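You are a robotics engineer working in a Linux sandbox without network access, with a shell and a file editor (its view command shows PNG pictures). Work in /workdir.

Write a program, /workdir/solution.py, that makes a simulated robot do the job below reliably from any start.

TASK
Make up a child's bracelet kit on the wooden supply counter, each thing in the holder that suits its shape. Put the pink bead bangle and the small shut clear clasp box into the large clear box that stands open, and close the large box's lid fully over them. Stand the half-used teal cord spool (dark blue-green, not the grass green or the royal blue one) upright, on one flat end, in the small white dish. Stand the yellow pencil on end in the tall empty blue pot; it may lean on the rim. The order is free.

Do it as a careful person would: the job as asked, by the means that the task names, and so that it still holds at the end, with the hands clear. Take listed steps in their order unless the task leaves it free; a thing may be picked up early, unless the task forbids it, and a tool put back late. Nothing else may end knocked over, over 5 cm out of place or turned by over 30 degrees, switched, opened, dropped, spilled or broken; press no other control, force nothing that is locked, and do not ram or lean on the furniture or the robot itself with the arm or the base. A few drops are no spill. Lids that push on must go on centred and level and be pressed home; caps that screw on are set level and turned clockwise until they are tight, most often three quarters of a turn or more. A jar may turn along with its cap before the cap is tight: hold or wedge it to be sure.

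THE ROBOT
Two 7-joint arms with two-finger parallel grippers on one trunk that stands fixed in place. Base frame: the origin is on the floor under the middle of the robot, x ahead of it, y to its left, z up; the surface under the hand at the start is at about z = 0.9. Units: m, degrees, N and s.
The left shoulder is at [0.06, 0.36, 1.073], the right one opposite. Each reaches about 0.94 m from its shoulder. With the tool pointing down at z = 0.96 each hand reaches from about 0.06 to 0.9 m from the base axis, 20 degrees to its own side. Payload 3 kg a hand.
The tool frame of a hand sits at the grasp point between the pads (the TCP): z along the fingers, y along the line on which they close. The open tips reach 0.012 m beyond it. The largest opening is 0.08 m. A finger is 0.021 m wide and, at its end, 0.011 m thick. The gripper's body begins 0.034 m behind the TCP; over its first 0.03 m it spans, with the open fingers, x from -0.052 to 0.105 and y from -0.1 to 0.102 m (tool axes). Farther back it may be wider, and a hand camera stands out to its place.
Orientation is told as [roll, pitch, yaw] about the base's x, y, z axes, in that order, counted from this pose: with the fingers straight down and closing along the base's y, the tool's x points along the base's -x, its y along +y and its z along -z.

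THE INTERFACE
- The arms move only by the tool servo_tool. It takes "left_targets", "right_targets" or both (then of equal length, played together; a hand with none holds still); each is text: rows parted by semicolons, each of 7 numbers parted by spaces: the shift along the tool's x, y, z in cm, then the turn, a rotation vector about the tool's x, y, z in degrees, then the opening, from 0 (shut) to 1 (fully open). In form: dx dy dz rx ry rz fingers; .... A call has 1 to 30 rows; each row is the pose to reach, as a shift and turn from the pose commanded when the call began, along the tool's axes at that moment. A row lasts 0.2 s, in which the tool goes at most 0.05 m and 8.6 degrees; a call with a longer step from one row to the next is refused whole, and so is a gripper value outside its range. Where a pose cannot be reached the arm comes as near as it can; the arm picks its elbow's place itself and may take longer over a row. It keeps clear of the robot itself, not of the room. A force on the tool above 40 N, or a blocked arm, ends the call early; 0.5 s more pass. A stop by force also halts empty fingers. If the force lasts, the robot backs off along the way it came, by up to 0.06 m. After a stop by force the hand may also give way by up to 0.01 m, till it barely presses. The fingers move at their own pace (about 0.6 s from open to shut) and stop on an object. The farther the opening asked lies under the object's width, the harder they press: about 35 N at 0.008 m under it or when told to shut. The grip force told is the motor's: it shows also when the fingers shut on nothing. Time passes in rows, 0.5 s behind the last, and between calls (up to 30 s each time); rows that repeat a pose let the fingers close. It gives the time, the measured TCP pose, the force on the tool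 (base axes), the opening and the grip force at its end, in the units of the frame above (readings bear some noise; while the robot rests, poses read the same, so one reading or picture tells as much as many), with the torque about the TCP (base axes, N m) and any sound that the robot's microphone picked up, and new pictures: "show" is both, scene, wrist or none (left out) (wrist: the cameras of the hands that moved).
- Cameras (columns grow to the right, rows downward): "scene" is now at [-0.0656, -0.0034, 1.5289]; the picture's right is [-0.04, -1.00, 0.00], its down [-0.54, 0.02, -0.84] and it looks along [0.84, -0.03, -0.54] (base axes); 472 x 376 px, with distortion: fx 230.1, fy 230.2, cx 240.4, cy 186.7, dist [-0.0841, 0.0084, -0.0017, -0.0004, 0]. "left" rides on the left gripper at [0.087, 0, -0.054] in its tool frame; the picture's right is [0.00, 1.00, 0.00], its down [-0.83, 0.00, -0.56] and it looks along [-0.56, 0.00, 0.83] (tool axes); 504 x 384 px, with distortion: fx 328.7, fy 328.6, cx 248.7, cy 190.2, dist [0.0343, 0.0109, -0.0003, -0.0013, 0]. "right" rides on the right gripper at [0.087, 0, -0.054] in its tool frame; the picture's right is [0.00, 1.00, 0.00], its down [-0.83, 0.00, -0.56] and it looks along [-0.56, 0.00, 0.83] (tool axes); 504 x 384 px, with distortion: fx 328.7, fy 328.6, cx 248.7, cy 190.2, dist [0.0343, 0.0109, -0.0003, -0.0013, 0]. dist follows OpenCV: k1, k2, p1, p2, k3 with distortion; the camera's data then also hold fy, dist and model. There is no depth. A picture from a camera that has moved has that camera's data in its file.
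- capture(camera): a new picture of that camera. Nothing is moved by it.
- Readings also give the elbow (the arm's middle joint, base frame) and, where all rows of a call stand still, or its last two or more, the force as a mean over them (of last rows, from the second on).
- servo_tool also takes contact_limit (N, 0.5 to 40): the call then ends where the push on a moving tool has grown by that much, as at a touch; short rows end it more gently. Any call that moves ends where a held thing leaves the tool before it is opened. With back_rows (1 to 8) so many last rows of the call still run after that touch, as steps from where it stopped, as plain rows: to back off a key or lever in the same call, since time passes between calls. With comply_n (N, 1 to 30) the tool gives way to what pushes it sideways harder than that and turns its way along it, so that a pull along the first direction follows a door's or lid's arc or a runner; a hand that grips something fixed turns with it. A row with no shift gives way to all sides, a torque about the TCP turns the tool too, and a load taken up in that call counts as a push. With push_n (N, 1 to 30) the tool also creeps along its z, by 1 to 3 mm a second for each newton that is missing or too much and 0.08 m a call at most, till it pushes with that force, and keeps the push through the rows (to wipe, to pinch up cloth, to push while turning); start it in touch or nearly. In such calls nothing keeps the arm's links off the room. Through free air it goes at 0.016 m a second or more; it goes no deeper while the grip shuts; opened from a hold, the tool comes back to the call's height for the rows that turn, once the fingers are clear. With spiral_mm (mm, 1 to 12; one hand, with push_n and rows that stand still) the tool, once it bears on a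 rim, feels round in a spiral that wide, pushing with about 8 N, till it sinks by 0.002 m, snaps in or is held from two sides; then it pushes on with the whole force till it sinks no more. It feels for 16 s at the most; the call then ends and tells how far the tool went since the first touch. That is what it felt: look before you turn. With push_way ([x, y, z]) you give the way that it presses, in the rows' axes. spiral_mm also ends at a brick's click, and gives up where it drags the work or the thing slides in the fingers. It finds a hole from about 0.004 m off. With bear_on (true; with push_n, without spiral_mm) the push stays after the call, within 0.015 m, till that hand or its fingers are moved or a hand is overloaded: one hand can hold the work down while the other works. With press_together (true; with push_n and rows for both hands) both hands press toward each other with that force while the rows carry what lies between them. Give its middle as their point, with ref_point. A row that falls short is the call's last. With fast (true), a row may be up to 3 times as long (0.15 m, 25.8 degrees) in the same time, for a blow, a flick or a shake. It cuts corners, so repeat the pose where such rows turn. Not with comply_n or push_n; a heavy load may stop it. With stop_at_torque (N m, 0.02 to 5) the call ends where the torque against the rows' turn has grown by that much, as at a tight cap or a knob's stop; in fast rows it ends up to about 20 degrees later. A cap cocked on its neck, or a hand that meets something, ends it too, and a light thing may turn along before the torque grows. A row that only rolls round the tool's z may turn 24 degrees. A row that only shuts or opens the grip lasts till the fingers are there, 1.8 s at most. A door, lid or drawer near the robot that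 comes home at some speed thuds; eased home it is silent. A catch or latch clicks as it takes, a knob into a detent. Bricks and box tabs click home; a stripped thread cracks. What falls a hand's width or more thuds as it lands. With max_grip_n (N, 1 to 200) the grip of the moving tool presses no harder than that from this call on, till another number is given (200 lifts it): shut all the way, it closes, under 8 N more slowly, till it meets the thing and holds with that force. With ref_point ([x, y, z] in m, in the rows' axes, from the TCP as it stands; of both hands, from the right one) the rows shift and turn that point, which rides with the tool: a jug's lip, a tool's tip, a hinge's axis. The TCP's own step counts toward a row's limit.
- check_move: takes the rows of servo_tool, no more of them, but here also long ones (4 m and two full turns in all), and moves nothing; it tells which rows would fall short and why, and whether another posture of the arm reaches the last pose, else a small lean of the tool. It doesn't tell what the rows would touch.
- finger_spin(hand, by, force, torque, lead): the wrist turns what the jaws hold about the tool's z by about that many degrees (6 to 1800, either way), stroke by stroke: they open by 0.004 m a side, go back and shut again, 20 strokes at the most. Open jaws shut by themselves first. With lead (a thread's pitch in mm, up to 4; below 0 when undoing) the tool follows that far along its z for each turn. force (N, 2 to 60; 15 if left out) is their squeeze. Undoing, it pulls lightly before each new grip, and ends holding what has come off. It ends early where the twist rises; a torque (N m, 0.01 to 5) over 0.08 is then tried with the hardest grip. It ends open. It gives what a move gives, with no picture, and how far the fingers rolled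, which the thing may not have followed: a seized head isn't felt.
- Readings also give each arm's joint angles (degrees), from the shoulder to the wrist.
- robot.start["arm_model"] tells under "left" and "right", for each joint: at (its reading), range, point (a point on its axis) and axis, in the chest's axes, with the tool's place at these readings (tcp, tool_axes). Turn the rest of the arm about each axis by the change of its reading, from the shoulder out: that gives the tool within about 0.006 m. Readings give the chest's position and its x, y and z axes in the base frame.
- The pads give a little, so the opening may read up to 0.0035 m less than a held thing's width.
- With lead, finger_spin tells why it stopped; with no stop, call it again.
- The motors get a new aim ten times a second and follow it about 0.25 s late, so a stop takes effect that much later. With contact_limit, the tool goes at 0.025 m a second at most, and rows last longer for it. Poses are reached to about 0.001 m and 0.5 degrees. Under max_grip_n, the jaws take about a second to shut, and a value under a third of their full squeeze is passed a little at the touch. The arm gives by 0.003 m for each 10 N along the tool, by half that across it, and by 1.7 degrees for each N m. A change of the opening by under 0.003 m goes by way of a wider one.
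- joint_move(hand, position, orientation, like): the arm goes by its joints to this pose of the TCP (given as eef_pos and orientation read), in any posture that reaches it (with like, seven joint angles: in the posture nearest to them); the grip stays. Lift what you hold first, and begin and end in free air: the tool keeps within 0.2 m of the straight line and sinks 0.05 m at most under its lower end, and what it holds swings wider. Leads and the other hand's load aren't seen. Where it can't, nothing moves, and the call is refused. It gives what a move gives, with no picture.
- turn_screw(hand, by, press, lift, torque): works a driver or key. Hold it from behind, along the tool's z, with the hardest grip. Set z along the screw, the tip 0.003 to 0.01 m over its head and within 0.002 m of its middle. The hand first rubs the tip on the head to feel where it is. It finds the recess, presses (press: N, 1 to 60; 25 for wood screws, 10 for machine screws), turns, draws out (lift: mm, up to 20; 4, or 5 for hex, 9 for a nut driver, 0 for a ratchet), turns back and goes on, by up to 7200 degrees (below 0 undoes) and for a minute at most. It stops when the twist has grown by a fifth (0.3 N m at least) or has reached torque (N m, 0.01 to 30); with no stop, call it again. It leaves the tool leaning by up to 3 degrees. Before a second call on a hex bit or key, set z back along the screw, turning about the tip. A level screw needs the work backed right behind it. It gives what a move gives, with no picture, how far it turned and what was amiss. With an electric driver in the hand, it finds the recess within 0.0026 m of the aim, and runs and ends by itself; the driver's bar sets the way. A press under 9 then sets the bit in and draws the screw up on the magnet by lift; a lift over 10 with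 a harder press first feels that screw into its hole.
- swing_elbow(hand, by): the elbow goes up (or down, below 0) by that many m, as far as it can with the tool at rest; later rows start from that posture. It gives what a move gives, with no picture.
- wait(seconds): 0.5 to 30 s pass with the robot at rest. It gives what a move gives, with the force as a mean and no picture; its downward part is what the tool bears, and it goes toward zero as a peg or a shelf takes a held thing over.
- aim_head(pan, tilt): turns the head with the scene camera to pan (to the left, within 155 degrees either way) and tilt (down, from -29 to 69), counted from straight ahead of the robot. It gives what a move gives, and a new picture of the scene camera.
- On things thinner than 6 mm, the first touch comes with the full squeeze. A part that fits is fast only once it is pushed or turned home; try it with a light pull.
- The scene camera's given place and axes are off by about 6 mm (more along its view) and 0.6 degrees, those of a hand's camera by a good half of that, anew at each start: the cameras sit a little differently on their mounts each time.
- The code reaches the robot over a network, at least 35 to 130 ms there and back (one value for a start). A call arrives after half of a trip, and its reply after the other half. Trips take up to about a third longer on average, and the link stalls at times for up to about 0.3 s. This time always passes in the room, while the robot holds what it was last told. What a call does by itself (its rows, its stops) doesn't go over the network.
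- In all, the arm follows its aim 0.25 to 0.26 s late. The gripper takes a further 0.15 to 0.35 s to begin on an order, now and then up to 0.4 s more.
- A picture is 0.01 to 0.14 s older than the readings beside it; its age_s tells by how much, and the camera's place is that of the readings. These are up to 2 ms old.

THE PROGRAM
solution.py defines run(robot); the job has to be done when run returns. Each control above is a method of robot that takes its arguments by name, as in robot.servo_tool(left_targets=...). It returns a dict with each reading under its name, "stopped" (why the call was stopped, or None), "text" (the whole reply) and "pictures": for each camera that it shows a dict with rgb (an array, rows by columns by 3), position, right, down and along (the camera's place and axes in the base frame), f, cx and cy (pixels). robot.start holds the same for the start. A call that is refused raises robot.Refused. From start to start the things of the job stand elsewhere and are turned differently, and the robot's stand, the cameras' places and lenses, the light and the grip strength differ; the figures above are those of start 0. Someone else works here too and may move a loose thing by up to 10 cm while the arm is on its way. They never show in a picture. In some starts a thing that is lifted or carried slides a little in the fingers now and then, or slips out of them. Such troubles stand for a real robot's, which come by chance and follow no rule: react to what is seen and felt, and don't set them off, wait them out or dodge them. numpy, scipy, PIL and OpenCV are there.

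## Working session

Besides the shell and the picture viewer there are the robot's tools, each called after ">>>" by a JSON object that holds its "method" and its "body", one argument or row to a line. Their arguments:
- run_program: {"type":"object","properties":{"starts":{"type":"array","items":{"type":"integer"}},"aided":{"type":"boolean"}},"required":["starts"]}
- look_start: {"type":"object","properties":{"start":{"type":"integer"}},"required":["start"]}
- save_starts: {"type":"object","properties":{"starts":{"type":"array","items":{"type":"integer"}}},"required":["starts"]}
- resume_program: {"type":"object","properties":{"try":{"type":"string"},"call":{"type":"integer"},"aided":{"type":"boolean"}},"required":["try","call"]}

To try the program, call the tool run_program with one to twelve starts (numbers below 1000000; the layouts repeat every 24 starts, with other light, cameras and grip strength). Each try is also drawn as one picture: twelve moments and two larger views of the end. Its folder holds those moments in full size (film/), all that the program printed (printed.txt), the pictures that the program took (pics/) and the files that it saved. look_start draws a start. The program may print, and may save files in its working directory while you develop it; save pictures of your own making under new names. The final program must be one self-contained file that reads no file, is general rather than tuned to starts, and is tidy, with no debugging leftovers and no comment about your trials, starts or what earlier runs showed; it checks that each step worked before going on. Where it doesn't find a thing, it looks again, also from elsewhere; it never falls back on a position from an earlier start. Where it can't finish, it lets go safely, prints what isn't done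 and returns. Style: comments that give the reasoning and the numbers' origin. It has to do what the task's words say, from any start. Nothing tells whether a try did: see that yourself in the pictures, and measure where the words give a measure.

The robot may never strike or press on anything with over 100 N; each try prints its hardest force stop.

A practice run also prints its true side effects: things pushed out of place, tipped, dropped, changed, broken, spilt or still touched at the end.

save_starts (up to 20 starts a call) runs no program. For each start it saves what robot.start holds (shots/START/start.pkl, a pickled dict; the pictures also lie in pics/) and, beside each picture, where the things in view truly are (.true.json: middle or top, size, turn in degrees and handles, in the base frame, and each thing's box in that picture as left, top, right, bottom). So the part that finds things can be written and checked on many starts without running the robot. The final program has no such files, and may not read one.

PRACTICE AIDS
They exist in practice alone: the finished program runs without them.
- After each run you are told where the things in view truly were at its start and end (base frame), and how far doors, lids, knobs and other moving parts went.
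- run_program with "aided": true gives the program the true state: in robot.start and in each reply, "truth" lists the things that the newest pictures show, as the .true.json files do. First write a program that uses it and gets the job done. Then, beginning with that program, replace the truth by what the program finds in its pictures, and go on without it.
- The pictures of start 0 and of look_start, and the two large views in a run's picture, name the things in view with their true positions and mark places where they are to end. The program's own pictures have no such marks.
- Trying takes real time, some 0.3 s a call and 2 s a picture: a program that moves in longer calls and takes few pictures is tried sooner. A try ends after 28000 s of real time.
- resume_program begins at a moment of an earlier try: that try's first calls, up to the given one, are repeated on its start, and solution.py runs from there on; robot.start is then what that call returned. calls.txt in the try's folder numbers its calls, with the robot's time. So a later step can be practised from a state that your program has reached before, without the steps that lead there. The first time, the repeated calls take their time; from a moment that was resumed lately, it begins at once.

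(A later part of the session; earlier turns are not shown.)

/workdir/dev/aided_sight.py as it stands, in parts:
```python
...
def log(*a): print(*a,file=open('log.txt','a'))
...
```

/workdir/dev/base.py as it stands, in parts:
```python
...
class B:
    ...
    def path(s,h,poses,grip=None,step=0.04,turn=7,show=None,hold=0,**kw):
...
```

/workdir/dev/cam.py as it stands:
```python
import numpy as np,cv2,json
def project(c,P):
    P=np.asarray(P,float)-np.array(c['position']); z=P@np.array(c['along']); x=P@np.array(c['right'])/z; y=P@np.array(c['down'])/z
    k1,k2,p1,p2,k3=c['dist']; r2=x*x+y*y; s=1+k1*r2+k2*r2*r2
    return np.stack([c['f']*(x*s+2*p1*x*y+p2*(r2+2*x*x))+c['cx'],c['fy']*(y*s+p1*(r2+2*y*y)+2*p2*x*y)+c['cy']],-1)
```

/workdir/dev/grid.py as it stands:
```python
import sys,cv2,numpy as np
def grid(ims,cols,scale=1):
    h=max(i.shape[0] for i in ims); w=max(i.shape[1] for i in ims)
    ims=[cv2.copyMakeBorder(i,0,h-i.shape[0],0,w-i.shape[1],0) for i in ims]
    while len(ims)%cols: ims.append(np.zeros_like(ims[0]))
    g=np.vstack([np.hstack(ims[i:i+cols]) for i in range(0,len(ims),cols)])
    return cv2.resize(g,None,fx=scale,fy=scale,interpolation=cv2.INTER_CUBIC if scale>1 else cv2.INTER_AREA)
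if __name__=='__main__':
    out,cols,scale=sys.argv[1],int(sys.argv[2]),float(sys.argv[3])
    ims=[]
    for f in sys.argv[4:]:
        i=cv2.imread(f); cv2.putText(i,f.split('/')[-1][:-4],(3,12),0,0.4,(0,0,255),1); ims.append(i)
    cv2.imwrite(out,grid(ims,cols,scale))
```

>>> {"method": "run_program", "body": {
  "starts": [25,30,33,34,35,36,37,38,39,40],
  "aided": true
}}

```text
start 25: the program ran to its end; ended at 550 s after 216 calls; force stops 0; side effects: none; picture: runs/012_start25/film.png
truly, at the start (base frame, m): bead bangle middle [0.605, -0.344, 0.904], turned -53.0 degrees; card box middle [0.854, -0.135, 0.918], turned 95.0 degrees; clasp box middle [0.578, -0.201, 0.904], turned 149.0 degrees; card box lid middle [0.786, -0.142, 0.991], turned to 100.1 degrees (shut 0.0, open 170.0); half-used cord spool middle [0.567, -0.052, 0.923], turned -147.0 degrees; sorting dish middle [0.727, -0.117, 0.916], turned -3.0 degrees; pencil middle [0.496, 0.208, 0.904], turned 73.0 degrees; spare tool pot middle [0.689, 0.266, 0.955], turned -5.0 degrees; clasp box lid middle [0.578, -0.201, 0.912], turned to -0.0 degrees (shut 0.0, open 170.0); lobster clasp middle [0.552, -0.199, 0.903], turned 134.0 degrees; lobster clasp middle [0.558, -0.189, 0.903], turned -40.0 degrees; lobster clasp middle [0.563, -0.18, 0.903], turned 158.0 degrees; bead jar lid middle [0.85, 0.21, 0.994], turned -90.0 degrees
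truly, at the end (base frame, m): card box middle [0.852, -0.136, 0.918], turned 95.0 degrees; card box lid middle [0.852, -0.136, 0.939], turned to -0.0 degrees (shut 0.0, open 170.0); half-used cord spool middle [0.727, -0.118, 0.927], turned -143.0 degrees; sorting dish middle [0.727, -0.117, 0.916], turned -3.0 degrees; pencil middle [0.681, 0.277, 0.968], turned -56.0 degrees; spare tool pot middle [0.689, 0.266, 0.955], turned -5.0 degrees
truly, parts that move: card box lid turns from 0 (shut) to 170 (open) degrees: 100.1 at the start, -0 to 100.9 on the way, -0 at the end; clasp box lid turns from 0 (shut) to 170 (open) degrees: -0 at the start, -0 to -0 on the way, -0 at the end; spray bottle trigger turns from 0 (shut) to 20 (open) degrees: -0 at the start, -0 to -0 on the way, -0 at the end; top supply unit drawer slides from 0 (shut) to 475 (open) mm: 0 at the start, 0 to 0 on the way, 0 at the end; second supply unit drawer slides from 0 (shut) to 475 (open) mm: 0 at the start, 0 to 0 on the way, 0 at the end
FAILED clasp

start 30: the program ran to its end; ended at 219 s after 116 calls; force stops 0; side effects: none; picture: runs/012_start30/film.png
truly, at the start (base frame, m): bead bangle middle [0.712, -0.344, 0.904], turned -178.0 degrees; card box middle [0.728, -0.022, 0.918], turned -179.0 degrees; clasp box middle [0.592, -0.345, 0.904], turned -164.0 degrees; card box lid middle [0.729, -0.091, 0.991], turned to 100.1 degrees (shut 0.0, open 170.0); half-used cord spool middle [0.691, 0.172, 0.923], turned 61.0 degrees; sorting dish middle [0.862, 0.078, 0.916], turned -96.0 degrees; pencil middle [0.572, 0.141, 0.904], turned 134.0 degrees; spare tool pot middle [0.745, 0.299, 0.955], turned -168.0 degrees; clasp box lid middle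 [0.592, -0.345, 0.912], turned to -0.0 degrees (shut 0.0, open 170.0); lobster clasp middle [0.566, -0.341, 0.903], turned -156.0 degrees; lobster clasp middle [0.569, -0.351, 0.903], turned 7.0 degrees; lobster clasp middle [0.572, -0.362, 0.903], turned -177.0 degrees
truly, at the end (base frame, m): bead bangle middle [0.696, -0.009, 0.906], turned 99.0 degrees; card box middle [0.728, -0.022, 0.918], turned -179.0 degrees; clasp box middle [0.774, -0.011, 0.906], turned 98.0 degrees; card box lid middle [0.728, -0.022, 0.939], turned to -0.0 degrees (shut 0.0, open 170.0); half-used cord spool middle [0.862, 0.078, 0.927], turned -1.0 degrees; sorting dish middle [0.862, 0.078, 0.916], turned -96.0 degrees; pencil middle [0.711, 0.267, 0.988], turned -143.0 degrees; spare tool pot middle [0.745, 0.299, 0.955], turned -168.0 degrees
truly, parts that move: card box lid turns from 0 (shut) to 170 (open) degrees: 100.1 at the start, -0 to 100.2 on the way, -0 at the end; clasp box lid turns from 0 (shut) to 170 (open) degrees: -0 at the start, -0 to -0 on the way, -0 at the end; spray bottle trigger turns from 0 (shut) to 20 (open) degrees: -0 at the start, -0 to -0 on the way, -0 at the end; top supply unit drawer slides from 0 (shut) to 475 (open) mm: 0 at the start, 0 to 0 on the way, 0 at the end; second supply unit drawer slides from 0 (shut) to 475 (open) mm: 0 at the start, 0 to 0 on the way, 0 at the end

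start 33: the program ran to its end; ended at 233 s after 132 calls; force stops 0; side effects: none; picture: runs/012_start33/film.png
truly, at the start (base frame, m): bead bangle middle [0.558, -0.269, 0.904], turned 37.0 degrees; card box middle [0.738, -0.321, 0.918], turned 92.0 degrees; clasp box middle [0.893, -0.575, 0.904], turned -81.0 degrees; card box lid middle [0.67, -0.324, 0.991], turned to 100.1 degrees (shut 0.0, open 170.0); half-used cord spool middle [0.717, -0.002, 0.923], turned 66.0 degrees; sorting dish middle [0.927, -0.184, 0.916], turned 178.0 degrees; pencil middle [0.569, 0.13, 0.904], turned 89.0 degrees; spare tool pot middle [0.685, 0.203, 0.955], turned -72.0 degrees
truly, at the end (base frame, m): bead bangle middle [0.75, -0.352, 0.906], turned 45.0 degrees; card box middle [0.738, -0.321, 0.918], turned 92.0 degrees; clasp box middle [0.893, -0.575, 0.904], turned -81.0 degrees; card box lid middle [0.738, -0.321, 0.939], turned to -0.0 degrees (shut 0.0, open 170.0); half-used cord spool middle [0.927, -0.183, 0.927], turned 57.0 degrees; sorting dish middle [0.927, -0.184, 0.916], turned 178.0 degrees; pencil middle [0.638, 0.204, 0.988], turned -2.0 degrees; spare tool pot middle [0.685, 0.203, 0.955], turned -72.0 degrees
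truly, parts that move: card box lid turns from 0 (shut) to 170 (open) degrees: 100.1 at the start, -0 to 100.1 on the way, -0 at the end; spray bottle trigger turns from 0 (shut) to 20 (open) degrees: -0 at the start, -0 to -0 on the way, -0 at the end; top supply unit drawer slides from 0 (shut) to 475 (open) mm: 0 at the start, 0 to 0 on the way, 0 at the end; second supply unit drawer slides from 0 (shut) to 475 (open) mm: 0 at the start, 0 to 0 on the way, 0 at the end; clasp box lid turns from 0 (shut) to 170 (open) degrees: -0 at the start, -0 to -0 on the way, -0 at the end
FAILED clasp

start 34: the program ran to its end; ended at 209 s after 111 calls; force stops 0; side effects: none; picture: runs/012_start34/film.png
truly, at the start (base frame, m): bead bangle middle [0.526, -0.398, 0.904], turned 33.0 degrees; card box middle [0.624, -0.214, 0.918], turned 29.0 degrees; clasp box middle [0.756, -0.405, 0.904], turned -96.0 degrees; card box lid middle [0.59, -0.154, 0.991], turned to 100.1 degrees (shut 0.0, open 170.0); half-used cord spool middle [0.699, 0.143, 0.923], turned -73.0 degrees; sorting dish middle [0.797, 0.029, 0.916], turned 91.0 degrees; pencil middle [0.53, 0.157, 0.904], turned 83.0 degrees; spare tool pot middle [0.651, 0.291, 0.955], turned -173.0 degrees; bead jar lid middle [0.85, 0.21, 0.994], turned -90.0 degrees; spray bottle trigger middle [0.864, -0.304, 1.125], turned to -0.0 degrees (shut 0.0, open 20.0)
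truly, at the end (base frame, m): bead bangle middle [0.602, -0.238, 0.906], turned 47.0 degrees; card box middle [0.624, -0.214, 0.918], turned 29.0 degrees; clasp box middle [0.669, -0.2, 0.906], turned -61.0 degrees; card box lid middle [0.624, -0.214, 0.939], turned to -0.0 degrees (shut 0.0, open 170.0); half-used cord spool middle [0.796, 0.028, 0.927], turned -85.0 degrees; sorting dish middle [0.797, 0.029, 0.916], turned 91.0 degrees; spare tool pot middle [0.642, 0.282, 0.955], turned -173.0 degrees
truly, parts that move: card box lid turns from 0 (shut) to 170 (open) degrees: 100.1 at the start, -0 to 100.2 on the way, -0 at the end; spray bottle trigger turns from 0 (shut) to 20 (open) degrees: -0 at the start, -0 to -0 on the way, -0 at the end; clasp box lid turns from 0 (shut) to 170 (open) degrees: -0 at the start, -0 to -0 on the way, -0 at the end; top supply unit drawer slides from 0 (shut) to 475 (open) mm: 0 at the start, 0 to 0 on the way, 0 at the end; supply cupboard door turns from 0 (shut) to 108 (open) degrees: 0 at the start, 0 to 0 on the way, 0 at the end; second supply unit drawer slides from 0 (shut) to 475 (open) mm: 0 at the start, 0 to 0 on the way, 0 at the end; dial turns from 0 (shut) to 355 (open) degrees: 0 at the start, 0 to 0 on the way, 0 at the end
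FAILED pencil

start 35: the program ran to its end; ended at 199 s after 120 calls; force stops 0; side effects: none; picture: runs/012_start35/film.png
truly, at the start (base frame, m): bead bangle middle [0.677, -0.34, 0.904], turned -106.0 degrees; card box middle [0.799, -0.134, 0.918], turned -89.0 degrees; clasp box middle [0.694, -0.214, 0.904], turned -60.0 degrees; card box lid middle [0.867, -0.133, 0.991], turned to 100.1 degrees (shut 0.0, open 170.0); half-used cord spool middle [0.613, 0.091, 0.923], turned -95.0 degrees; sorting dish middle [0.856, 0.054, 0.916], turned 179.0 degrees; pencil middle [0.541, 0.228, 0.904], turned 83.0 degrees; spare tool pot middle [0.688, 0.236, 0.955], turned -9.0 degrees
truly, at the end (base frame, m): bead bangle middle [0.789, -0.165, 0.906], turned -106.0 degrees; card box middle [0.799, -0.134, 0.918], turned -89.0 degrees; clasp box middle [0.789, -0.087, 0.906], turned 1.0 degrees; card box lid middle [0.868, -0.133, 0.991], turned to 100.2 degrees (shut 0.0, open 170.0); half-used cord spool middle [0.856, 0.054, 0.927], turned -136.0 degrees; sorting dish middle [0.856, 0.054, 0.916], turned 179.0 degrees; pencil middle [0.641, 0.238, 0.988], turned 13.0 degrees; spare tool pot middle [0.688, 0.236, 0.955], turned -9.0 degrees
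truly, parts that move: card box lid turns from 0 (shut) to 170 (open) degrees: 100.1 at the start, 100.1 to 100.2 on the way, 100.2 at the end; spray bottle trigger turns from 0 (shut) to 20 (open) degrees: -0 at the start, -0 to -0 on the way, -0 at the end; clasp box lid turns from 0 (shut) to 170 (open) degrees: -0 at the start, -0 to -0 on the way, -0 at the end; top supply unit drawer slides from 0 (shut) to 475 (open) mm: 0 at the start, 0 to 0 on the way, 0 at the end; second supply unit drawer slides from 0 (shut) to 475 (open) mm: 0 at the start, 0 to 0 on the way, 0 at the end
FAILED lid

start 36: the program ran to its end; ended at 220 s after 114 calls; force stops 0; side effects: clasp tipped; picture: runs/012_start36/film.png
truly, at the start (base frame, m): bead bangle middle [0.53, -0.414, 0.904], turned 134.0 degrees; card box middle [0.808, -0.19, 0.918], turned -12.0 degrees; clasp box middle [0.56, -0.123, 0.904], turned -89.0 degrees; card box lid middle [0.823, -0.122, 0.991], turned to 100.1 degrees (shut 0.0, open 170.0); half-used cord spool middle [0.447, 0.132, 0.923], turned -57.0 degrees; sorting dish middle [0.73, 0.042, 0.916], turned 18.0 degrees; pencil middle [0.527, 0.156, 0.904], turned -75.0 degrees; spare tool pot middle [0.656, 0.182, 0.955], turned 79.0 degrees; spray bottle trigger middle [0.814, -0.304, 1.125], turned to -0.0 degrees (shut 0.0, open 20.0); spray bottle middle [0.82, -0.34, 1.035], turned -80.0 degrees; lobster clasp middle [0.549, -0.147, 0.903], turned -81.0 degrees; lobster clasp middle [0.56, -0.147, 0.903], turned 84.0 degrees; lobster clasp middle [0.572, -0.146, 0.903], turned -104.0 degrees; clasp box lid middle [0.559, -0.123, 0.912], turned to -0.0 degrees (shut 0.0, open 170.0)
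truly, at the end (base frame, m): bead bangle middle [0.838, -0.203, 0.915], turned 153.0 degrees; card box middle [0.808, -0.19, 0.918], turned -12.0 degrees; clasp box middle [0.8, -0.19, 0.906], turned -116.0 degrees; card box lid middle [0.808, -0.189, 0.939], turned to -0.0 degrees (shut 0.0, open 170.0); half-used cord spool middle [0.729, 0.042, 0.927], turned -29.0 degrees; sorting dish middle [0.73, 0.042, 0.916], turned 18.0 degrees; pencil middle [0.658, 0.196, 0.969], turned -88.0 degrees; spare tool pot middle [0.656, 0.181, 0.955], turned 79.0 degrees; microfibre cloth middle [0.557, -0.582, 0.903]
truly, parts that move: card box lid turns from 0 (shut) to 170 (open) degrees: 100.1 at the start, -0 to 100.2 on the way, -0 at the end; spray bottle trigger turns from 0 (shut) to 20 (open) degrees: -0 at the start, -0 to -0 on the way, -0 at the end; clasp box lid turns from 0 (shut) to 170 (open) degrees: -0 at the start, -0 to -0 on the way, -0 at the end; top supply unit drawer slides from 0 (shut) to 475 (open) mm: 0 at the start, 0 to 0 on the way, 0 at the end; second supply unit drawer slides from 0 (shut) to 475 (open) mm: 0 at the start, 0 to 0 on the way, 0 at the end

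start 37: the program ran to its end; ended at 202 s after 117 calls; force stops 0; side effects: none; picture: runs/012_start37/film.png
truly, at the start (base frame, m): bead bangle middle [0.51, -0.146, 0.904], turned 75.0 degrees; card box middle [0.738, -0.177, 0.918], turned -84.0 degrees; clasp box middle [0.571, -0.33, 0.904], turned -46.0 degrees; card box lid middle [0.806, -0.17, 0.991], turned to 100.1 degrees (shut 0.0, open 170.0); half-used cord spool middle [0.669, 0.102, 0.923], turned 169.0 degrees; sorting dish middle [0.528, 0.136, 0.916], turned -151.0 degrees; pencil middle [0.523, 0.298, 0.904], turned -101.0 degrees; spare tool pot middle [0.698, 0.252, 0.955], turned -68.0 degrees; spray bottle trigger middle [0.864, -0.304, 1.125], turned to -0.0 degrees (shut 0.0, open 20.0); bead jar lid middle [0.85, 0.21, 0.994], turned -90.0 degrees; clasp box lid middle [0.57, -0.33, 0.912], turned to -0.0 degrees (shut 0.0, open 170.0); lobster clasp middle [0.587, -0.347, 0.903], turned 126.0 degrees; lobster clasp middle [0.58, -0.355, 0.903], turned -38.0 degrees; bead jar middle [0.85, 0.21, 0.949], turned -90.0 degrees
truly, at the end (base frame, m): bead bangle middle [0.731, -0.21, 0.906], turned 111.0 degrees; card box middle [0.737, -0.177, 0.918], turned -84.0 degrees; clasp box middle [0.721, -0.132, 0.906], turned 6.0 degrees; card box lid middle [0.737, -0.177, 0.939], turned to -0.0 degrees (shut 0.0, open 170.0); half-used cord spool middle [0.531, 0.137, 0.927], turned 160.0 degrees; sorting dish middle [0.528, 0.136, 0.916], turned -151.0 degrees; pencil middle [0.701, 0.299, 0.988], turned -96.0 degrees; spare tool pot middle [0.698, 0.252, 0.955], turned -68.0 degrees
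truly, parts that move: card box lid turns from 0 (shut) to 170 (open) degrees: 100.1 at the start, -0 to 100.2 on the way, -0 at the end; spray bottle trigger turns from 0 (shut) to 20 (open) degrees: -0 at the start, -0 to -0 on the way, -0 at the end; clasp box lid turns from 0 (shut) to 170 (open) degrees: -0 at the start, -0 to -0 on the way, -0 at the end; top supply unit drawer slides from 0 (shut) to 475 (open) mm: 0 at the start, 0 to 0 on the way, 0 at the end; second supply unit drawer slides from 0 (shut) to 475 (open) mm: 0 at the start, 0 to 0 on the way, 0 at the end; dial turns from 0 (shut) to 355 (open) degrees: 0 at the start, 0 to 0 on the way, 0 at the end

start 38: the program ran to its end; ended at 209 s after 109 calls; force stops 0; side effects: none; picture: runs/012_start38/film.png
truly, at the start (base frame, m): bead bangle middle [0.693, -0.423, 0.904], turned 10.0 degrees; card box middle [0.627, -0.069, 0.918], turned -178.0 degrees; clasp box middle [0.602, -0.33, 0.904], turned -97.0 degrees; card box lid middle [0.63, -0.137, 0.991], turned to 100.1 degrees (shut 0.0, open 170.0); half-used cord spool middle [0.714, 0.15, 0.923], turned -32.0 degrees; sorting dish middle [0.807, 0.028, 0.916], turned -1.0 degrees; pencil middle [0.524, 0.171, 0.904], turned -78.0 degrees; spare tool pot middle [0.733, 0.335, 0.955], turned 18.0 degrees; spray bottle trigger middle [0.864, -0.304, 1.125], turned to -0.0 degrees (shut 0.0, open 20.0); bead jar lid middle [0.85, 0.21, 0.994], turned -90.0 degrees; clasp box lid middle [0.602, -0.33, 0.912], turned to -0.0 degrees (shut 0.0, open 170.0); lobster clasp middle [0.588, -0.352, 0.903], turned -89.0 degrees; lobster clasp middle [0.599, -0.353, 0.903], turned 75.0 degrees; lobster clasp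 middle [0.61, -0.355, 0.903], turned -112.0 degrees
truly, at the end (base frame, m): bead bangle middle [0.594, -0.061, 0.906], turned -75.0 degrees; card box middle [0.627, -0.069, 0.918], turned -178.0 degrees; clasp box middle [0.676, -0.059, 0.906], turned -88.0 degrees; card box lid middle [0.627, -0.069, 0.939], turned to -0.0 degrees (shut 0.0, open 170.0); half-used cord spool middle [0.808, 0.03, 0.927], turned -62.0 degrees; sorting dish middle [0.807, 0.028, 0.916], turned -1.0 degrees; pencil middle [0.686, 0.336, 0.989], turned 178.0 degrees; spare tool pot middle [0.733, 0.335, 0.955], turned 18.0 degrees
truly, parts that move: card box lid turns from 0 (shut) to 170 (open) degrees: 100.1 at the start, -0 to 100.2 on the way, -0 at the end; spray bottle trigger turns from 0 (shut) to 20 (open) degrees: -0 at the start, -0 to -0 on the way, -0 at the end; clasp box lid turns from 0 (shut) to 170 (open) degrees: -0 at the start, -0 to -0 on the way, -0 at the end; top supply unit drawer slides from 0 (shut) to 475 (open) mm: 0 at the start, 0 to 0 on the way, 0 at the end; second supply unit drawer slides from 0 (shut) to 475 (open) mm: 0 at the start, 0 to 0 on the way, 0 at the end; dial turns from 0 (shut) to 355 (open) degrees: 0 at the start, 0 to 0 on the way, 0 at the end

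start 39: the program ran to its end; ended at 225 s after 148 calls; force stops 0; side effects: none; picture: runs/012_start39/film.png
truly, at the start (base frame, m): bead bangle middle [0.512, -0.414, 0.904], turned 53.0 degrees; card box middle [0.648, -0.232, 0.918], turned -130.0 degrees; clasp box middle [0.802, -0.537, 0.904], turned 29.0 degrees; card box lid middle [0.7, -0.276, 0.991], turned to 100.1 degrees (shut 0.0, open 170.0); half-used cord spool middle [0.622, -0.013, 0.923], turned 6.0 degrees; sorting dish middle [0.896, -0.007, 0.916], turned -101.0 degrees; pencil middle [0.533, 0.013, 0.904], turned 102.0 degrees; spare tool pot middle [0.723, 0.239, 0.955], turned -176.0 degrees; bead jar lid middle [0.85, 0.16, 0.994], turned -90.0 degrees; bead jar middle [0.85, 0.16, 0.949], turned -90.0 degrees; bead tub middle [0.875, 0.275, 0.92], turned -90.0 degrees
truly, at the end (base frame, m): bead bangle middle [0.619, -0.248, 0.906], turned 85.0 degrees; card box middle [0.648, -0.232, 0.918], turned -131.0 degrees; clasp box middle [0.67, -0.191, 0.906], turned -40.0 degrees; card box lid middle [0.648, -0.232, 0.939], turned to -0.0 degrees (shut 0.0, open 170.0); half-used cord spool middle [0.896, -0.007, 0.927], turned 93.0 degrees; sorting dish middle [0.896, -0.007, 0.916], turned -101.0 degrees; pencil middle [0.69, 0.206, 0.988], turned -135.0 degrees; spare tool pot middle [0.723, 0.239, 0.955], turned -176.0 degrees
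truly, parts that move: card box lid turns from 0 (shut) to 170 (open) degrees: 100.1 at the start, -0 to 100.2 on the way, -0 at the end; clasp box lid turns from 0 (shut) to 170 (open) degrees: -0 at the start, -0 to -0 on the way, -0 at the end; spray bottle trigger turns from 0 (shut) to 20 (open) degrees: -0 at the start, -0 to -0 on the way, -0 at the end; top supply unit drawer slides from 0 (shut) to 475 (open) mm: 0 at the start, 0 to 0 on the way, 0 at the end; supply cupboard door turns from 0 (shut) to 108 (open) degrees: 0 at the start, 0 to 0 on the way, 0 at the end; second supply unit drawer slides from 0 (shut) to 475 (open) mm: 0 at the start, 0 to 0 on the way, 0 at the end

start 40: the program ran to its end; ended at 186 s after 110 calls; force stops 0; side effects: none; picture: runs/012_start40/film.png
truly, at the start (base frame, m): bead bangle middle [0.577, -0.389, 0.904], turned 52.0 degrees; card box middle [0.587, -0.09, 0.918], turned -7.0 degrees; clasp box middle [0.796, -0.346, 0.904], turned 119.0 degrees; card box lid middle [0.595, -0.022, 0.991], turned to 100.1 degrees (shut 0.0, open 170.0); half-used cord spool middle [0.843, 0.126, 0.923], turned 4.0 degrees; sorting dish middle [0.798, -0.078, 0.916], turned -60.0 degrees; pencil middle [0.55, 0.096, 0.904], turned 111.0 degrees; spare tool pot middle [0.619, 0.292, 0.955], turned -153.0 degrees; lobster clasp middle [0.775, -0.331, 0.903], turned 105.0 degrees; clasp box lid middle [0.797, -0.346, 0.912], turned to -0.0 degrees (shut 0.0, open 170.0); lobster clasp middle [0.785, -0.325, 0.903], turned -68.0 degrees; spray bottle middle [0.92, -0.34, 1.035], turned -80.0 degrees; microfibre cloth middle [0.657, -0.582, 0.903]; bead jar lid middle [0.9, 0.21, 0.994], turned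 -90.0 degrees
truly, at the end (base frame, m): bead bangle middle [0.555, -0.097, 0.906], turned 45.0 degrees; card box middle [0.587, -0.09, 0.918], turned -7.0 degrees; clasp box middle [0.633, -0.1, 0.906], turned -96.0 degrees; card box lid middle [0.587, -0.09, 0.939], turned to -0.0 degrees (shut 0.0, open 170.0); half-used cord spool middle [0.797, -0.078, 0.927], turned -31.0 degrees; sorting dish middle [0.798, -0.078, 0.916], turned -60.0 degrees; pencil middle [0.572, 0.291, 0.988], turned 3.0 degrees; spare tool pot middle [0.619, 0.292, 0.955], turned -153.0 degrees
truly, parts that move: card box lid turns from 0 (shut) to 170 (open) degrees: 100.1 at the start, -0 to 100.1 on the way, -0 at the end; clasp box lid turns from 0 (shut) to 170 (open) degrees: -0 at the start, -0 to -0 on the way, -0 at the end; top supply unit drawer slides from 0 (shut) to 475 (open) mm: 0 at the start, 0 to 0 on the way, 0 at the end; second supply unit drawer slides from 0 (shut) to 475 (open) mm: 0 at the start, 0 to 0 on the way, 0 at the end; supply cupboard door turns from 0 (shut) to 108 (open) degrees: 0 at the start, 0 to 0 on the way, 0 at the end
```

```bash
cd /workdir; for s in 25 30 33 34 35 36 37 38 39 40; do echo "== $s"; grep -hE "HELD|LOBSTER|SLIP|CUT|withdraw" runs/012_start$s/log.txt | grep -vE "HELD \w+ \[( *-?[012]\.){3}\]" | cut -c1-260; done; echo; grep -h -A9 "plan pencil" runs/012_start34/log.txt | cut -c1-200;  sed -n 1,8p runs/012_start36/log.txt | cut -c1-200; grep -h refuses runs/012_start25/log.txt | sed -n '1p;3p' | cut -c1-700;  grep -h refuses runs/012_start{3,4}*/log.txt | head -3 | cut -c1-700
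```

```text
== 25
withdraw [  0.866  -0.138   0.978 178.      1.046 -11.954]
withdraw [  0.796  -0.138   1.19  178.      1.046 -11.954]
== 30
     HELD clasp [-1. -1.  4.] tilt 4 dz 0.014 want 0.015
== 33
withdraw [  0.749  -0.325   0.972 182.     -0.14    3.998]
withdraw [  0.749  -0.325   1.1   181.24   -0.084   2.459]
== 34
     HELD pencil [  5.   1. -21.] tilt 75 dz 0.165 want 0.171
== 35
     HELD pencil [ 1.  1. -3.] tilt 90 dz 0.170 want 0.171
== 36
     HELD clasp [ 0. -0. -3.] tilt 0 dz 0.009 want 0.015
     LOBSTER [90, 0, 0]
== 37
== 38
== 39
== 40
     HELD clasp [-3.  0.  6.] tilt 12 dz 0.023 want 0.024

plan pencil False 0.0 left 3.0 [  0.523   0.097   0.916 -97.     23.821  -2.925] [  0.707   0.303   1.047 -92.875 -66.158  17.158] h 1.18 gap [33, 22] spare [198, 50]
grip pencil 0.0067 [  0.522   0.098   0.916 -97.064  23.882  -3.244] [  0.523   0.097   0.916 -97.     23.821  -2.925]
carried pencil True 0.0064 None
     ~ pencil [0.53, 0.157, 0.904] [0.699, 0.311, 1.121] 109.0 75
     ~ bead tub [0.875, 0.325, 0.92] [0.98, 0.325, 0.92] -90.0 0
     HELD pencil [  5.   1. -21.] tilt 75 dz 0.165 want 0.171
down pencil False [  0.707   0.303   1.043 -92.849 -66.109  17.233] [  0.707   0.303   1.047 -92.875 -66.158  17.158]
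     ~ pencil [0.699, 0.311, 1.121] [0.722, 0.261, 0.904] 111.0 54
     ~ spare tool pot [0.651, 0.291, 0.955] [0.642, 0.282, 0.955] -173.0 0
     ~ bead tub [0.98, 0.325, 0.92] [0.875, 0.325, 0.92] -90.0 0
plan clasp False 0.0 right 3.2 [ 0.56  -0.123  0.913 91.     0.     0.   ] [ 0.815 -0.197  0.915 64.     0.     0.   ] h 0.99 gap [47, 8] spare [237, 27]
grip clasp 0.0449 [ 0.56  -0.123  0.912 91.    -0.2   -0.003] [ 0.56  -0.123  0.913 91.     0.    -0.   ]
carried clasp True 0.0449 None
     ~ clasp box [0.56, -0.123, 0.904] [0.815, -0.197, 0.962] -116.0 0
     HELD clasp [ 0. -0. -3.] tilt 0 dz 0.009 want 0.015
down clasp True [ 0.815 -0.196  0.914 63.7   -0.089 -0.179] [ 0.815 -0.197  0.915 64.     0.    -0.   ]
     ~ clasp box [0.815, -0.197, 0.962] [0.801, -0.19, 0.906] -116.0 0
     LOBSTER [90, 0, 0]
check_move refuses [  0.578  -0.201   0.913 149.      0.      0.   ] [  0.865  -0.126   0.922 185.      1.046 -11.954] ('right hand would fall short: row 7, 8, 9 (row 7: joint 7 at its end (1 is at the shoulder); short by 0.038 m and 48.0 degrees; another posture of the arm reaches the last pose)', [(array([  0.795,  -0.126,   1.19 , 185.   ,   1.046, -11.954]), np.float64(0.009))])
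check_move refuses [  0.578  -0.201   0.913 149.      0.      0.   ] [  0.865  -0.126   0.932 185.      1.046 -11.954] ('right hand would fall short: row 7, 8, 9 (row 7: joint 7 at its end (1 is at the shoulder); short by 0.038 m and 48.0 degrees; another posture of the arm reaches the last pose)', [(array([  0.795,  -0.126,   1.19 , 185.   ,   1.046, -11.954]), np.float64(0.009))])
check_move refuses [ 0.566 -0.297  0.913 15.     0.     0.   ] [  0.748  -0.325   0.917 182.      0.14   -3.998] ('right hand would fall short: row 7, 8, 9 (row 7: joint 7 at its end (1 is at the shoulder); short by 0.006 m and 28.0 degrees; another posture of the arm reaches the last pose)', [(array([  0.748,  -0.325,   1.1  , 182.   ,   0.14 ,  -3.998]), np.float64(0.09))])
check_move refuses [ 0.558 -0.298  0.913  0.     0.     0.   ] [  0.748  -0.325   0.917 182.      0.14   -3.998] ('right hand would fall short: row 8, 9, 10 (row 8: joint 7 at its end (1 is at the shoulder); short by 0.005 m and 29.0 degrees; another posture of the arm reaches the last pose)', [(array([  0.748,  -0.325,   1.1  , 182.   ,   0.14 ,  -3.998]), np.float64(0.09))])
check_move refuses [ 0.558 -0.298  0.915  0.     0.    10.   ] [  0.75   -0.325   0.921 182.      0.07   -1.999] ('right hand would fall short: row 8, 9, 10 (row 8: joint 7 at its end (1 is at the shoulder); short by 0.005 m and 29.0 degrees; another posture of the arm reaches the last pose)', [(array([  0.75 ,  -0.325,   1.1  , 182.   ,   0.07 ,  -1.999]), np.float64(0.08))])
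```

```bash
cd /workdir; sed -n 26,46p runs/012_start36/calls.txt | tr '\n' ';'; sed -n 9,16p runs/012_start36/log.txt | cut -c1-200; ls runs/012_start36/pics/*.png | sed -n 12,16p;  python3 dev/grid.py dev/g.png 3 1.2 $(ls runs/012_start36/pics/*_{left,right}.png | sort | sed -n 11,13p) $(ls runs/012_start34/pics/*_{left,right}.png | sort | tail -3)
```

```text
26 56.7 s servo_tool;27 58.1 s servo_tool;28 58.8 s check_move;29 62.8 s servo_tool;30 62.9 s capture;31 64.1 s servo_tool;32 68.3 s servo_tool;33 69.1 s servo_tool;34 70.9 s servo_tool;35 72.1 s servo_tool;36 73.5 s servo_tool;37 75.2 s servo_tool;38 76.0 s servo_tool;39 77.7 s servo_tool;40 77.8 s capture;41 82.1 s check_move;42 88.1 s servo_tool;43 88.2 s capture;44 89.7 s servo_tool;45 89.8 s capture;46 90.6 s servo_tool;  moved clasp [  0.56   -0.123 -89.   ] [   0.801   -0.19  -116.   ] 0 [0.902, 0.911]
STEP clasp True
plan bangle False 0.0 right 6.6 [ 0.509 -0.393  0.915 45.    -7.071  7.071] [ 0.812 -0.193  0.936 64.253  2.741  1.88 ] h 1.19 gap [43, 7] spare [298, 22]
grip bangle 0.0098 [ 0.509 -0.394  0.915 44.818 -7.4    7.167] [ 0.509 -0.393  0.914 45.    -7.071  7.071]
carried bangle True 0.0098 None
     ~ bead bangle [0.53, -0.414, 0.904] [0.837, -0.203, 0.97] 153.0 12
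     HELD bangle [ 1.  2. -0.] tilt 12 dz 0.025 want 0.025
down bangle True [ 0.813 -0.194  0.935 64.343  2.785  2.101] [ 0.812 -0.193  0.936 64.253  2.741  1.88 ]
runs/012_start36/pics/027_right.png
runs/012_start36/pics/037_right.png
runs/012_start36/pics/049_right.png
runs/012_start36/pics/054_right.png
runs/012_start36/pics/056_right.png
```

View /workdir/dev/g.png

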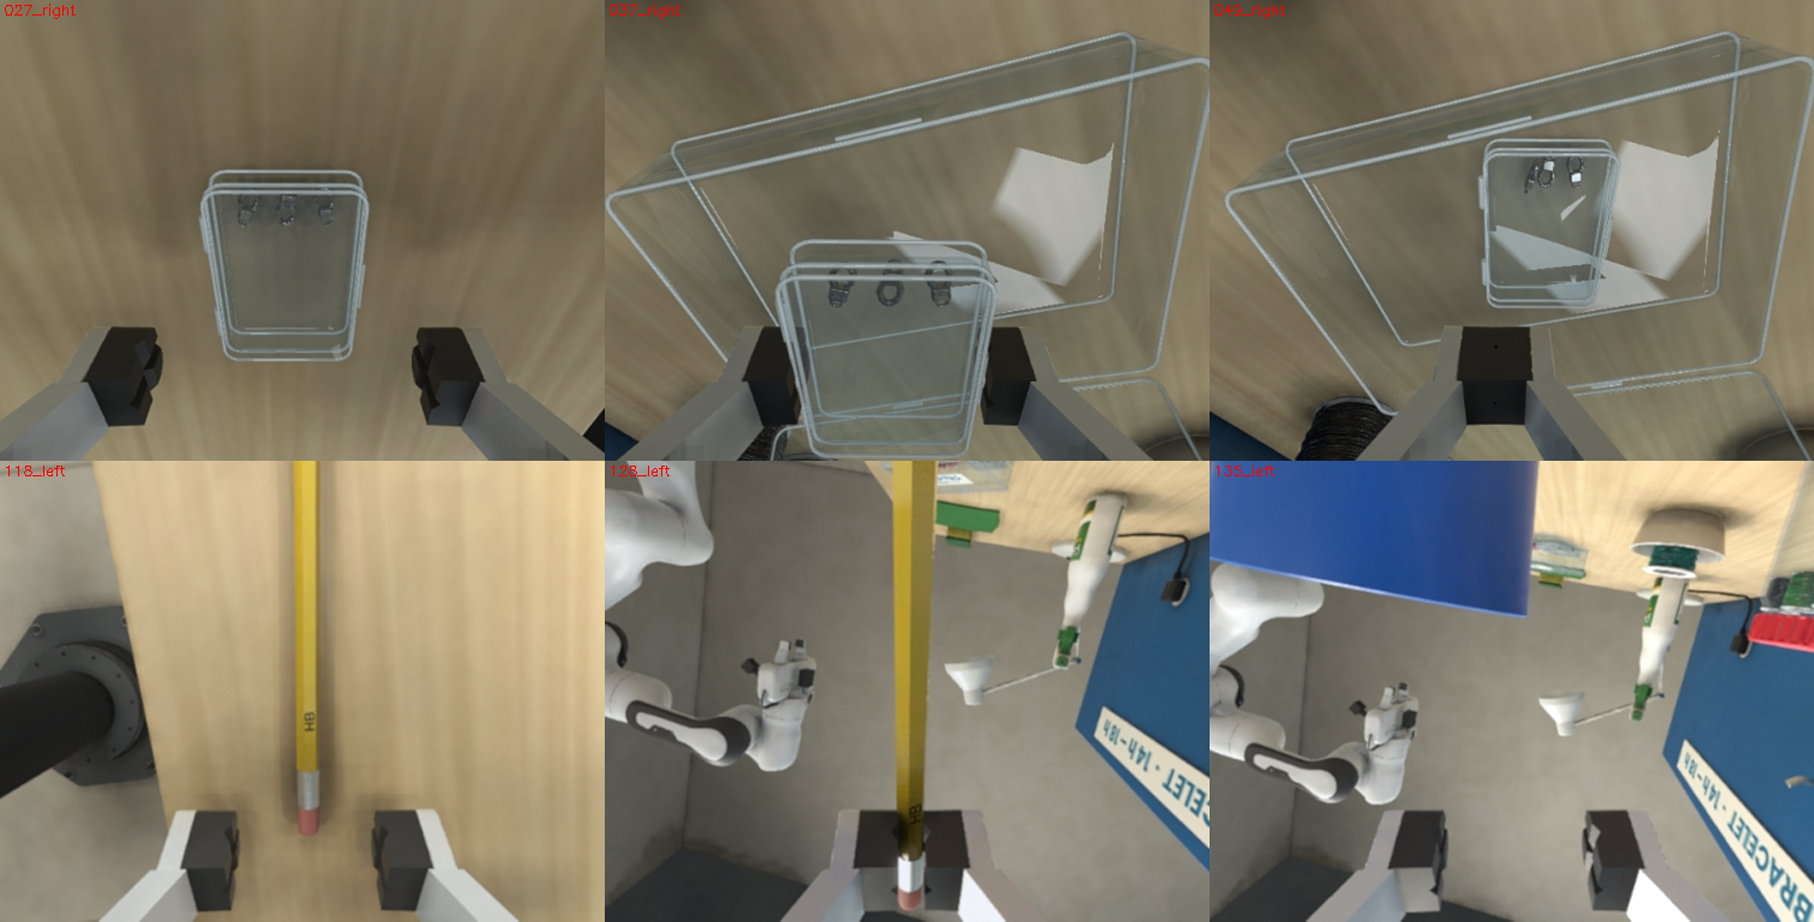

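```bash
cd /workdir; cat > solution.py <<'E'
import numpy as np
def run(robot):
    def show(tag,o):
        c=robot.capture(camera='right')
        t=[(x['name'][:9],x['centre'],x.get('yaw'),x.get('tilt')) for x in c['truth'] if x['name'] in('clasp box','card box')]
        print(tag,o['right_eef_pos'],o['right_orientation'],o['right_grip_width'],o['stopped'],t,[x['tilt'] for x in c['truth'] if x['name']=='lobster clasp'])
    show('down',robot.start)
    g=0.0529/0.08
    show('open',robot.servo_tool(right_targets=';'.join([f'0 0 0 0 0 0 {g}']*3)))
    show('up',robot.servo_tool(right_targets=';'.join(f'0 0 {-z} 0 0 0 {g}' for z in (0.733,1.467,2.2))))
    show('aside',robot.servo_tool(right_targets='0 2.15 0 0 0 0 0; 0 4.3 0 0 0 0 0;0 4.3 0 0 0 0 0;0 4.3 0 0 0 0 0'))
E
```

```text
(no output)
```

>>> {"method": "resume_program", "body": {
  "try": "runs/012_start36",
  "call": 33,
  "aided": true
}}

```text
start 36: the program ran to its end; ended at 73 s after 7 calls; force stops 0; side effects: none; picture: runs/013_start36/film.png
truly, at the start (base frame, m): bead bangle middle [0.53, -0.414, 0.904], turned 134.0 degrees; card box middle [0.808, -0.19, 0.918], turned -12.0 degrees; clasp box middle [0.56, -0.123, 0.904], turned -89.0 degrees; card box lid middle [0.823, -0.122, 0.991], turned to 100.1 degrees (shut 0.0, open 170.0); half-used cord spool middle [0.447, 0.132, 0.923], turned -57.0 degrees; sorting dish middle [0.73, 0.042, 0.916], turned 18.0 degrees; pencil middle [0.527, 0.156, 0.904], turned -75.0 degrees; spare tool pot middle [0.656, 0.182, 0.955], turned 79.0 degrees; spray bottle trigger middle [0.814, -0.304, 1.125], turned to -0.0 degrees (shut 0.0, open 20.0); spray bottle middle [0.82, -0.34, 1.035], turned -80.0 degrees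; lobster clasp middle [0.549, -0.147, 0.903], turned -81.0 degrees; lobster clasp middle [0.56, -0.147, 0.903], turned 84.0 degrees; lobster clasp middle [0.572, -0.146, 0.903], turned -104.0 degrees; clasp box lid middle [0.559, -0.123, 0.912], turned to -0.0 degrees (shut 0.0, open 170.0)
truly, at the end (base frame, m): bead bangle middle [0.53, -0.414, 0.904], turned 134.0 degrees; card box middle [0.808, -0.189, 0.918], turned -12.0 degrees; clasp box middle [0.814, -0.197, 0.906], turned -116.0 degrees; card box lid middle [0.823, -0.118, 0.99], turned to 104.5 degrees (shut 0.0, open 170.0); half-used cord spool middle [0.447, 0.132, 0.923], turned -57.0 degrees; sorting dish middle [0.73, 0.042, 0.916], turned 18.0 degrees; pencil middle [0.527, 0.156, 0.904], turned -75.0 degrees; spare tool pot middle [0.656, 0.182, 0.955], turned 79.0 degrees; clasp box lid middle [0.814, -0.197, 0.914], turned to -0.0 degrees (shut 0.0, open 170.0); lobster clasp middle [0.793, -0.213, 0.905], turned -109.0 degrees; lobster clasp middle [0.803, -0.219, 0.905], turned 56.0 degrees; lobster clasp middle [0.813, -0.223, 0.905], turned -131.0 degrees; spray bottle middle [0.82, -0.34, 1.035], turned -80.0 degrees; cord spool middle [0.953, -0.108, 0.923], turned 40.0 degrees; grass green cord spool middle [0.952, -0.046, 0.923], turned 35.0 degrees; royal blue cord spool middle [0.954, 0.022, 0.923], turned 137.0 degrees
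truly, parts that move: card box lid turns from 0 (shut) to 170 (open) degrees: 100.1 at the start, 100.1 to 104.5 on the way, 104.5 at the end; spray bottle trigger turns from 0 (shut) to 20 (open) degrees: -0 at the start, -0 to -0 on the way, -0 at the end; clasp box lid turns from 0 (shut) to 170 (open) degrees: -0 at the start, -0 to -0 on the way, -0 at the end; top supply unit drawer slides from 0 (shut) to 475 (open) mm: 0 at the start, 0 to 0 on the way, 0 at the end; second supply unit drawer slides from 0 (shut) to 475 (open) mm: 0 at the start, 0 to 0 on the way, 0 at the end
down [0.8141, -0.1968, 0.9146] [0.0, -0.2, 63.7] 0.045 None [('card box', [0.808, -0.19, 0.918], -12.0, 0), ('clasp box', [0.814, -0.197, 0.908], -116.0, 0)] [0, 0, 0]
open [0.8141, -0.1968, 0.9148] [0.0, -0.2, 63.7] 0.053 None [('card box', [0.808, -0.19, 0.918], -12.0, 0), ('clasp box', [0.814, -0.197, 0.906], -116.0, 0)] [0, 0, 0]
up [0.8144, -0.196, 0.9372] [-0.1, -0.2, 63.7] 0.053 None [('card box', [0.808, -0.19, 0.918], -12.0, 0), ('clasp box', [0.814, -0.197, 0.906], -116.0, 0)] [0, 0, 0]
aside [0.7766, -0.1756, 0.9376] [0.0, -0.1, 64.1] 0.0379 None [('card box', [0.808, -0.189, 0.918], -12.0, 0), ('clasp box', [0.814, -0.197, 0.906], -116.0, 0)] [0, 0, 0]
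```

```bash
cd /workdir; cat > dev/data.py <<'E'
import pickle,glob,numpy as np,cv2,sys
sys.path.insert(0,'/workdir/dev')
from cam import project
from grid import grid
TN={'box':'card box','clasp':'clasp box','bangle':'bead bangle','spool':'half-used cord spool','dish':'sorting dish','pencil':'pencil','pot':'spare tool pot'}
RUNS=[r for r in sorted(glob.glob('/workdir/runs/01[0-2]_*')) if len(glob.glob(r+'/v*.pkl'))>12]
def load(r): return [pickle.load(open(f,'rb')) for f in sorted(glob.glob(r+'/v*.pkl'))]
E
cat > /tmp/c.py <<'E'
import sys; sys.path.insert(0,'/workdir/dev'); from data import *
np.set_printoptions(precision=2,suppress=True,linewidth=200)
def feat(rgb):
    l=np.log(rgb.astype(np.float32)+6); return np.dstack([l[...,0]-l[...,1],l[...,2]-l[...,1],l[...,1]])
for r in RUNS:
    V=load(r); out={}
    for v in V:
        f=feat(v['pic']['rgb']); m=(f[...,0]>0.02)&(f[...,0]<0.45)&(f[...,1]<-0.15)&(f[...,1]>-0.7)&(f[...,2]>4.2)
        if m.mean()>0.2: out.setdefault(v['side'],[]).append(np.median(f[m],0))
    print(r[-11:],*[f'{k} {np.min(o,0)} {np.max(o,0)}' for k,o in out.items()])
E
python3 /tmp/c.py
```

```text
/010_start0 right [ 0.14 -0.3   4.88] [ 0.19 -0.26  5.28] left [ 0.12 -0.28  4.75] [ 0.14 -0.24  5.18]
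/010_start3 right [ 0.2  -0.35  4.57] [ 0.24 -0.3   4.92] left [ 0.08 -0.31  4.94] [ 0.14 -0.18  5.19]
011_start25 right [ 0.15 -0.32  4.79] [ 0.17 -0.29  5.08] left [ 0.1  -0.33  4.58] [ 0.17 -0.17  5.06]
011_start26 right [ 0.15 -0.29  5.  ] [ 0.18 -0.24  5.28] left [ 0.17 -0.27  5.24] [ 0.18 -0.26  5.35]
011_start28 right [ 0.13 -0.31  4.97] [ 0.15 -0.29  5.19] left [ 0.11 -0.31  4.82] [ 0.16 -0.26  5.19]
011_start29 right [ 0.11 -0.27  4.76] [ 0.14 -0.23  5.  ] left [ 0.13 -0.3   4.9 ] [ 0.14 -0.26  5.22]
011_start31 right [ 0.12 -0.25  4.88] [ 0.14 -0.22  5.17] left [ 0.14 -0.27  5.  ] [ 0.16 -0.23  5.24]
011_start32 right [ 0.13 -0.34  4.95] [ 0.16 -0.28  5.32] left [ 0.14 -0.32  5.22] [ 0.16 -0.31  5.4 ]
012_start25 right [ 0.15 -0.32  4.8 ] [ 0.17 -0.29  5.08] left [ 0.09 -0.33  4.51] [ 0.17 -0.17  5.06]
012_start30 right [ 0.14 -0.31  4.92] [ 0.18 -0.27  5.36] left [ 0.17 -0.31  5.03] [ 0.19 -0.29  5.2 ]
012_start33 right [ 0.15 -0.29  4.75] [ 0.19 -0.25  5.13] left [ 0.16 -0.28  4.97] [ 0.17 -0.28  5.15]
012_start34 right [ 0.12 -0.28  4.83] [ 0.14 -0.24  5.16] left [ 0.11 -0.26  5.12] [ 0.12 -0.25  5.26]
012_start35 right [ 0.14 -0.31  4.74] [ 0.16 -0.29  5.07] left [ 0.1  -0.32  4.61] [ 0.19 -0.16  5.1 ]
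012_start36 right [ 0.06 -0.24  4.74] [ 0.1  -0.21  5.  ] left [ 0.12 -0.29  4.88] [ 0.14 -0.25  5.23]
012_start37 right [ 0.08 -0.26  4.99] [ 0.12 -0.2   5.34] left [ 0.1  -0.21  5.08] [ 0.12 -0.18  5.38]
012_start38 right [ 0.12 -0.3   4.74] [ 0.15 -0.27  5.14] left [ 0.11 -0.36  4.74] [ 0.2  -0.19  5.06]
012_start39 right [ 0.09 -0.29  4.66] [ 0.11 -0.27  5.08] left [ 0.13 -0.28  5.15] [ 0.13 -0.28  5.19]
012_start40 right [ 0.07 -0.26  5.03] [ 0.11 -0.21  5.4 ] left [ 0.12 -0.28  5.12] [ 0.15 -0.26  5.42]
```

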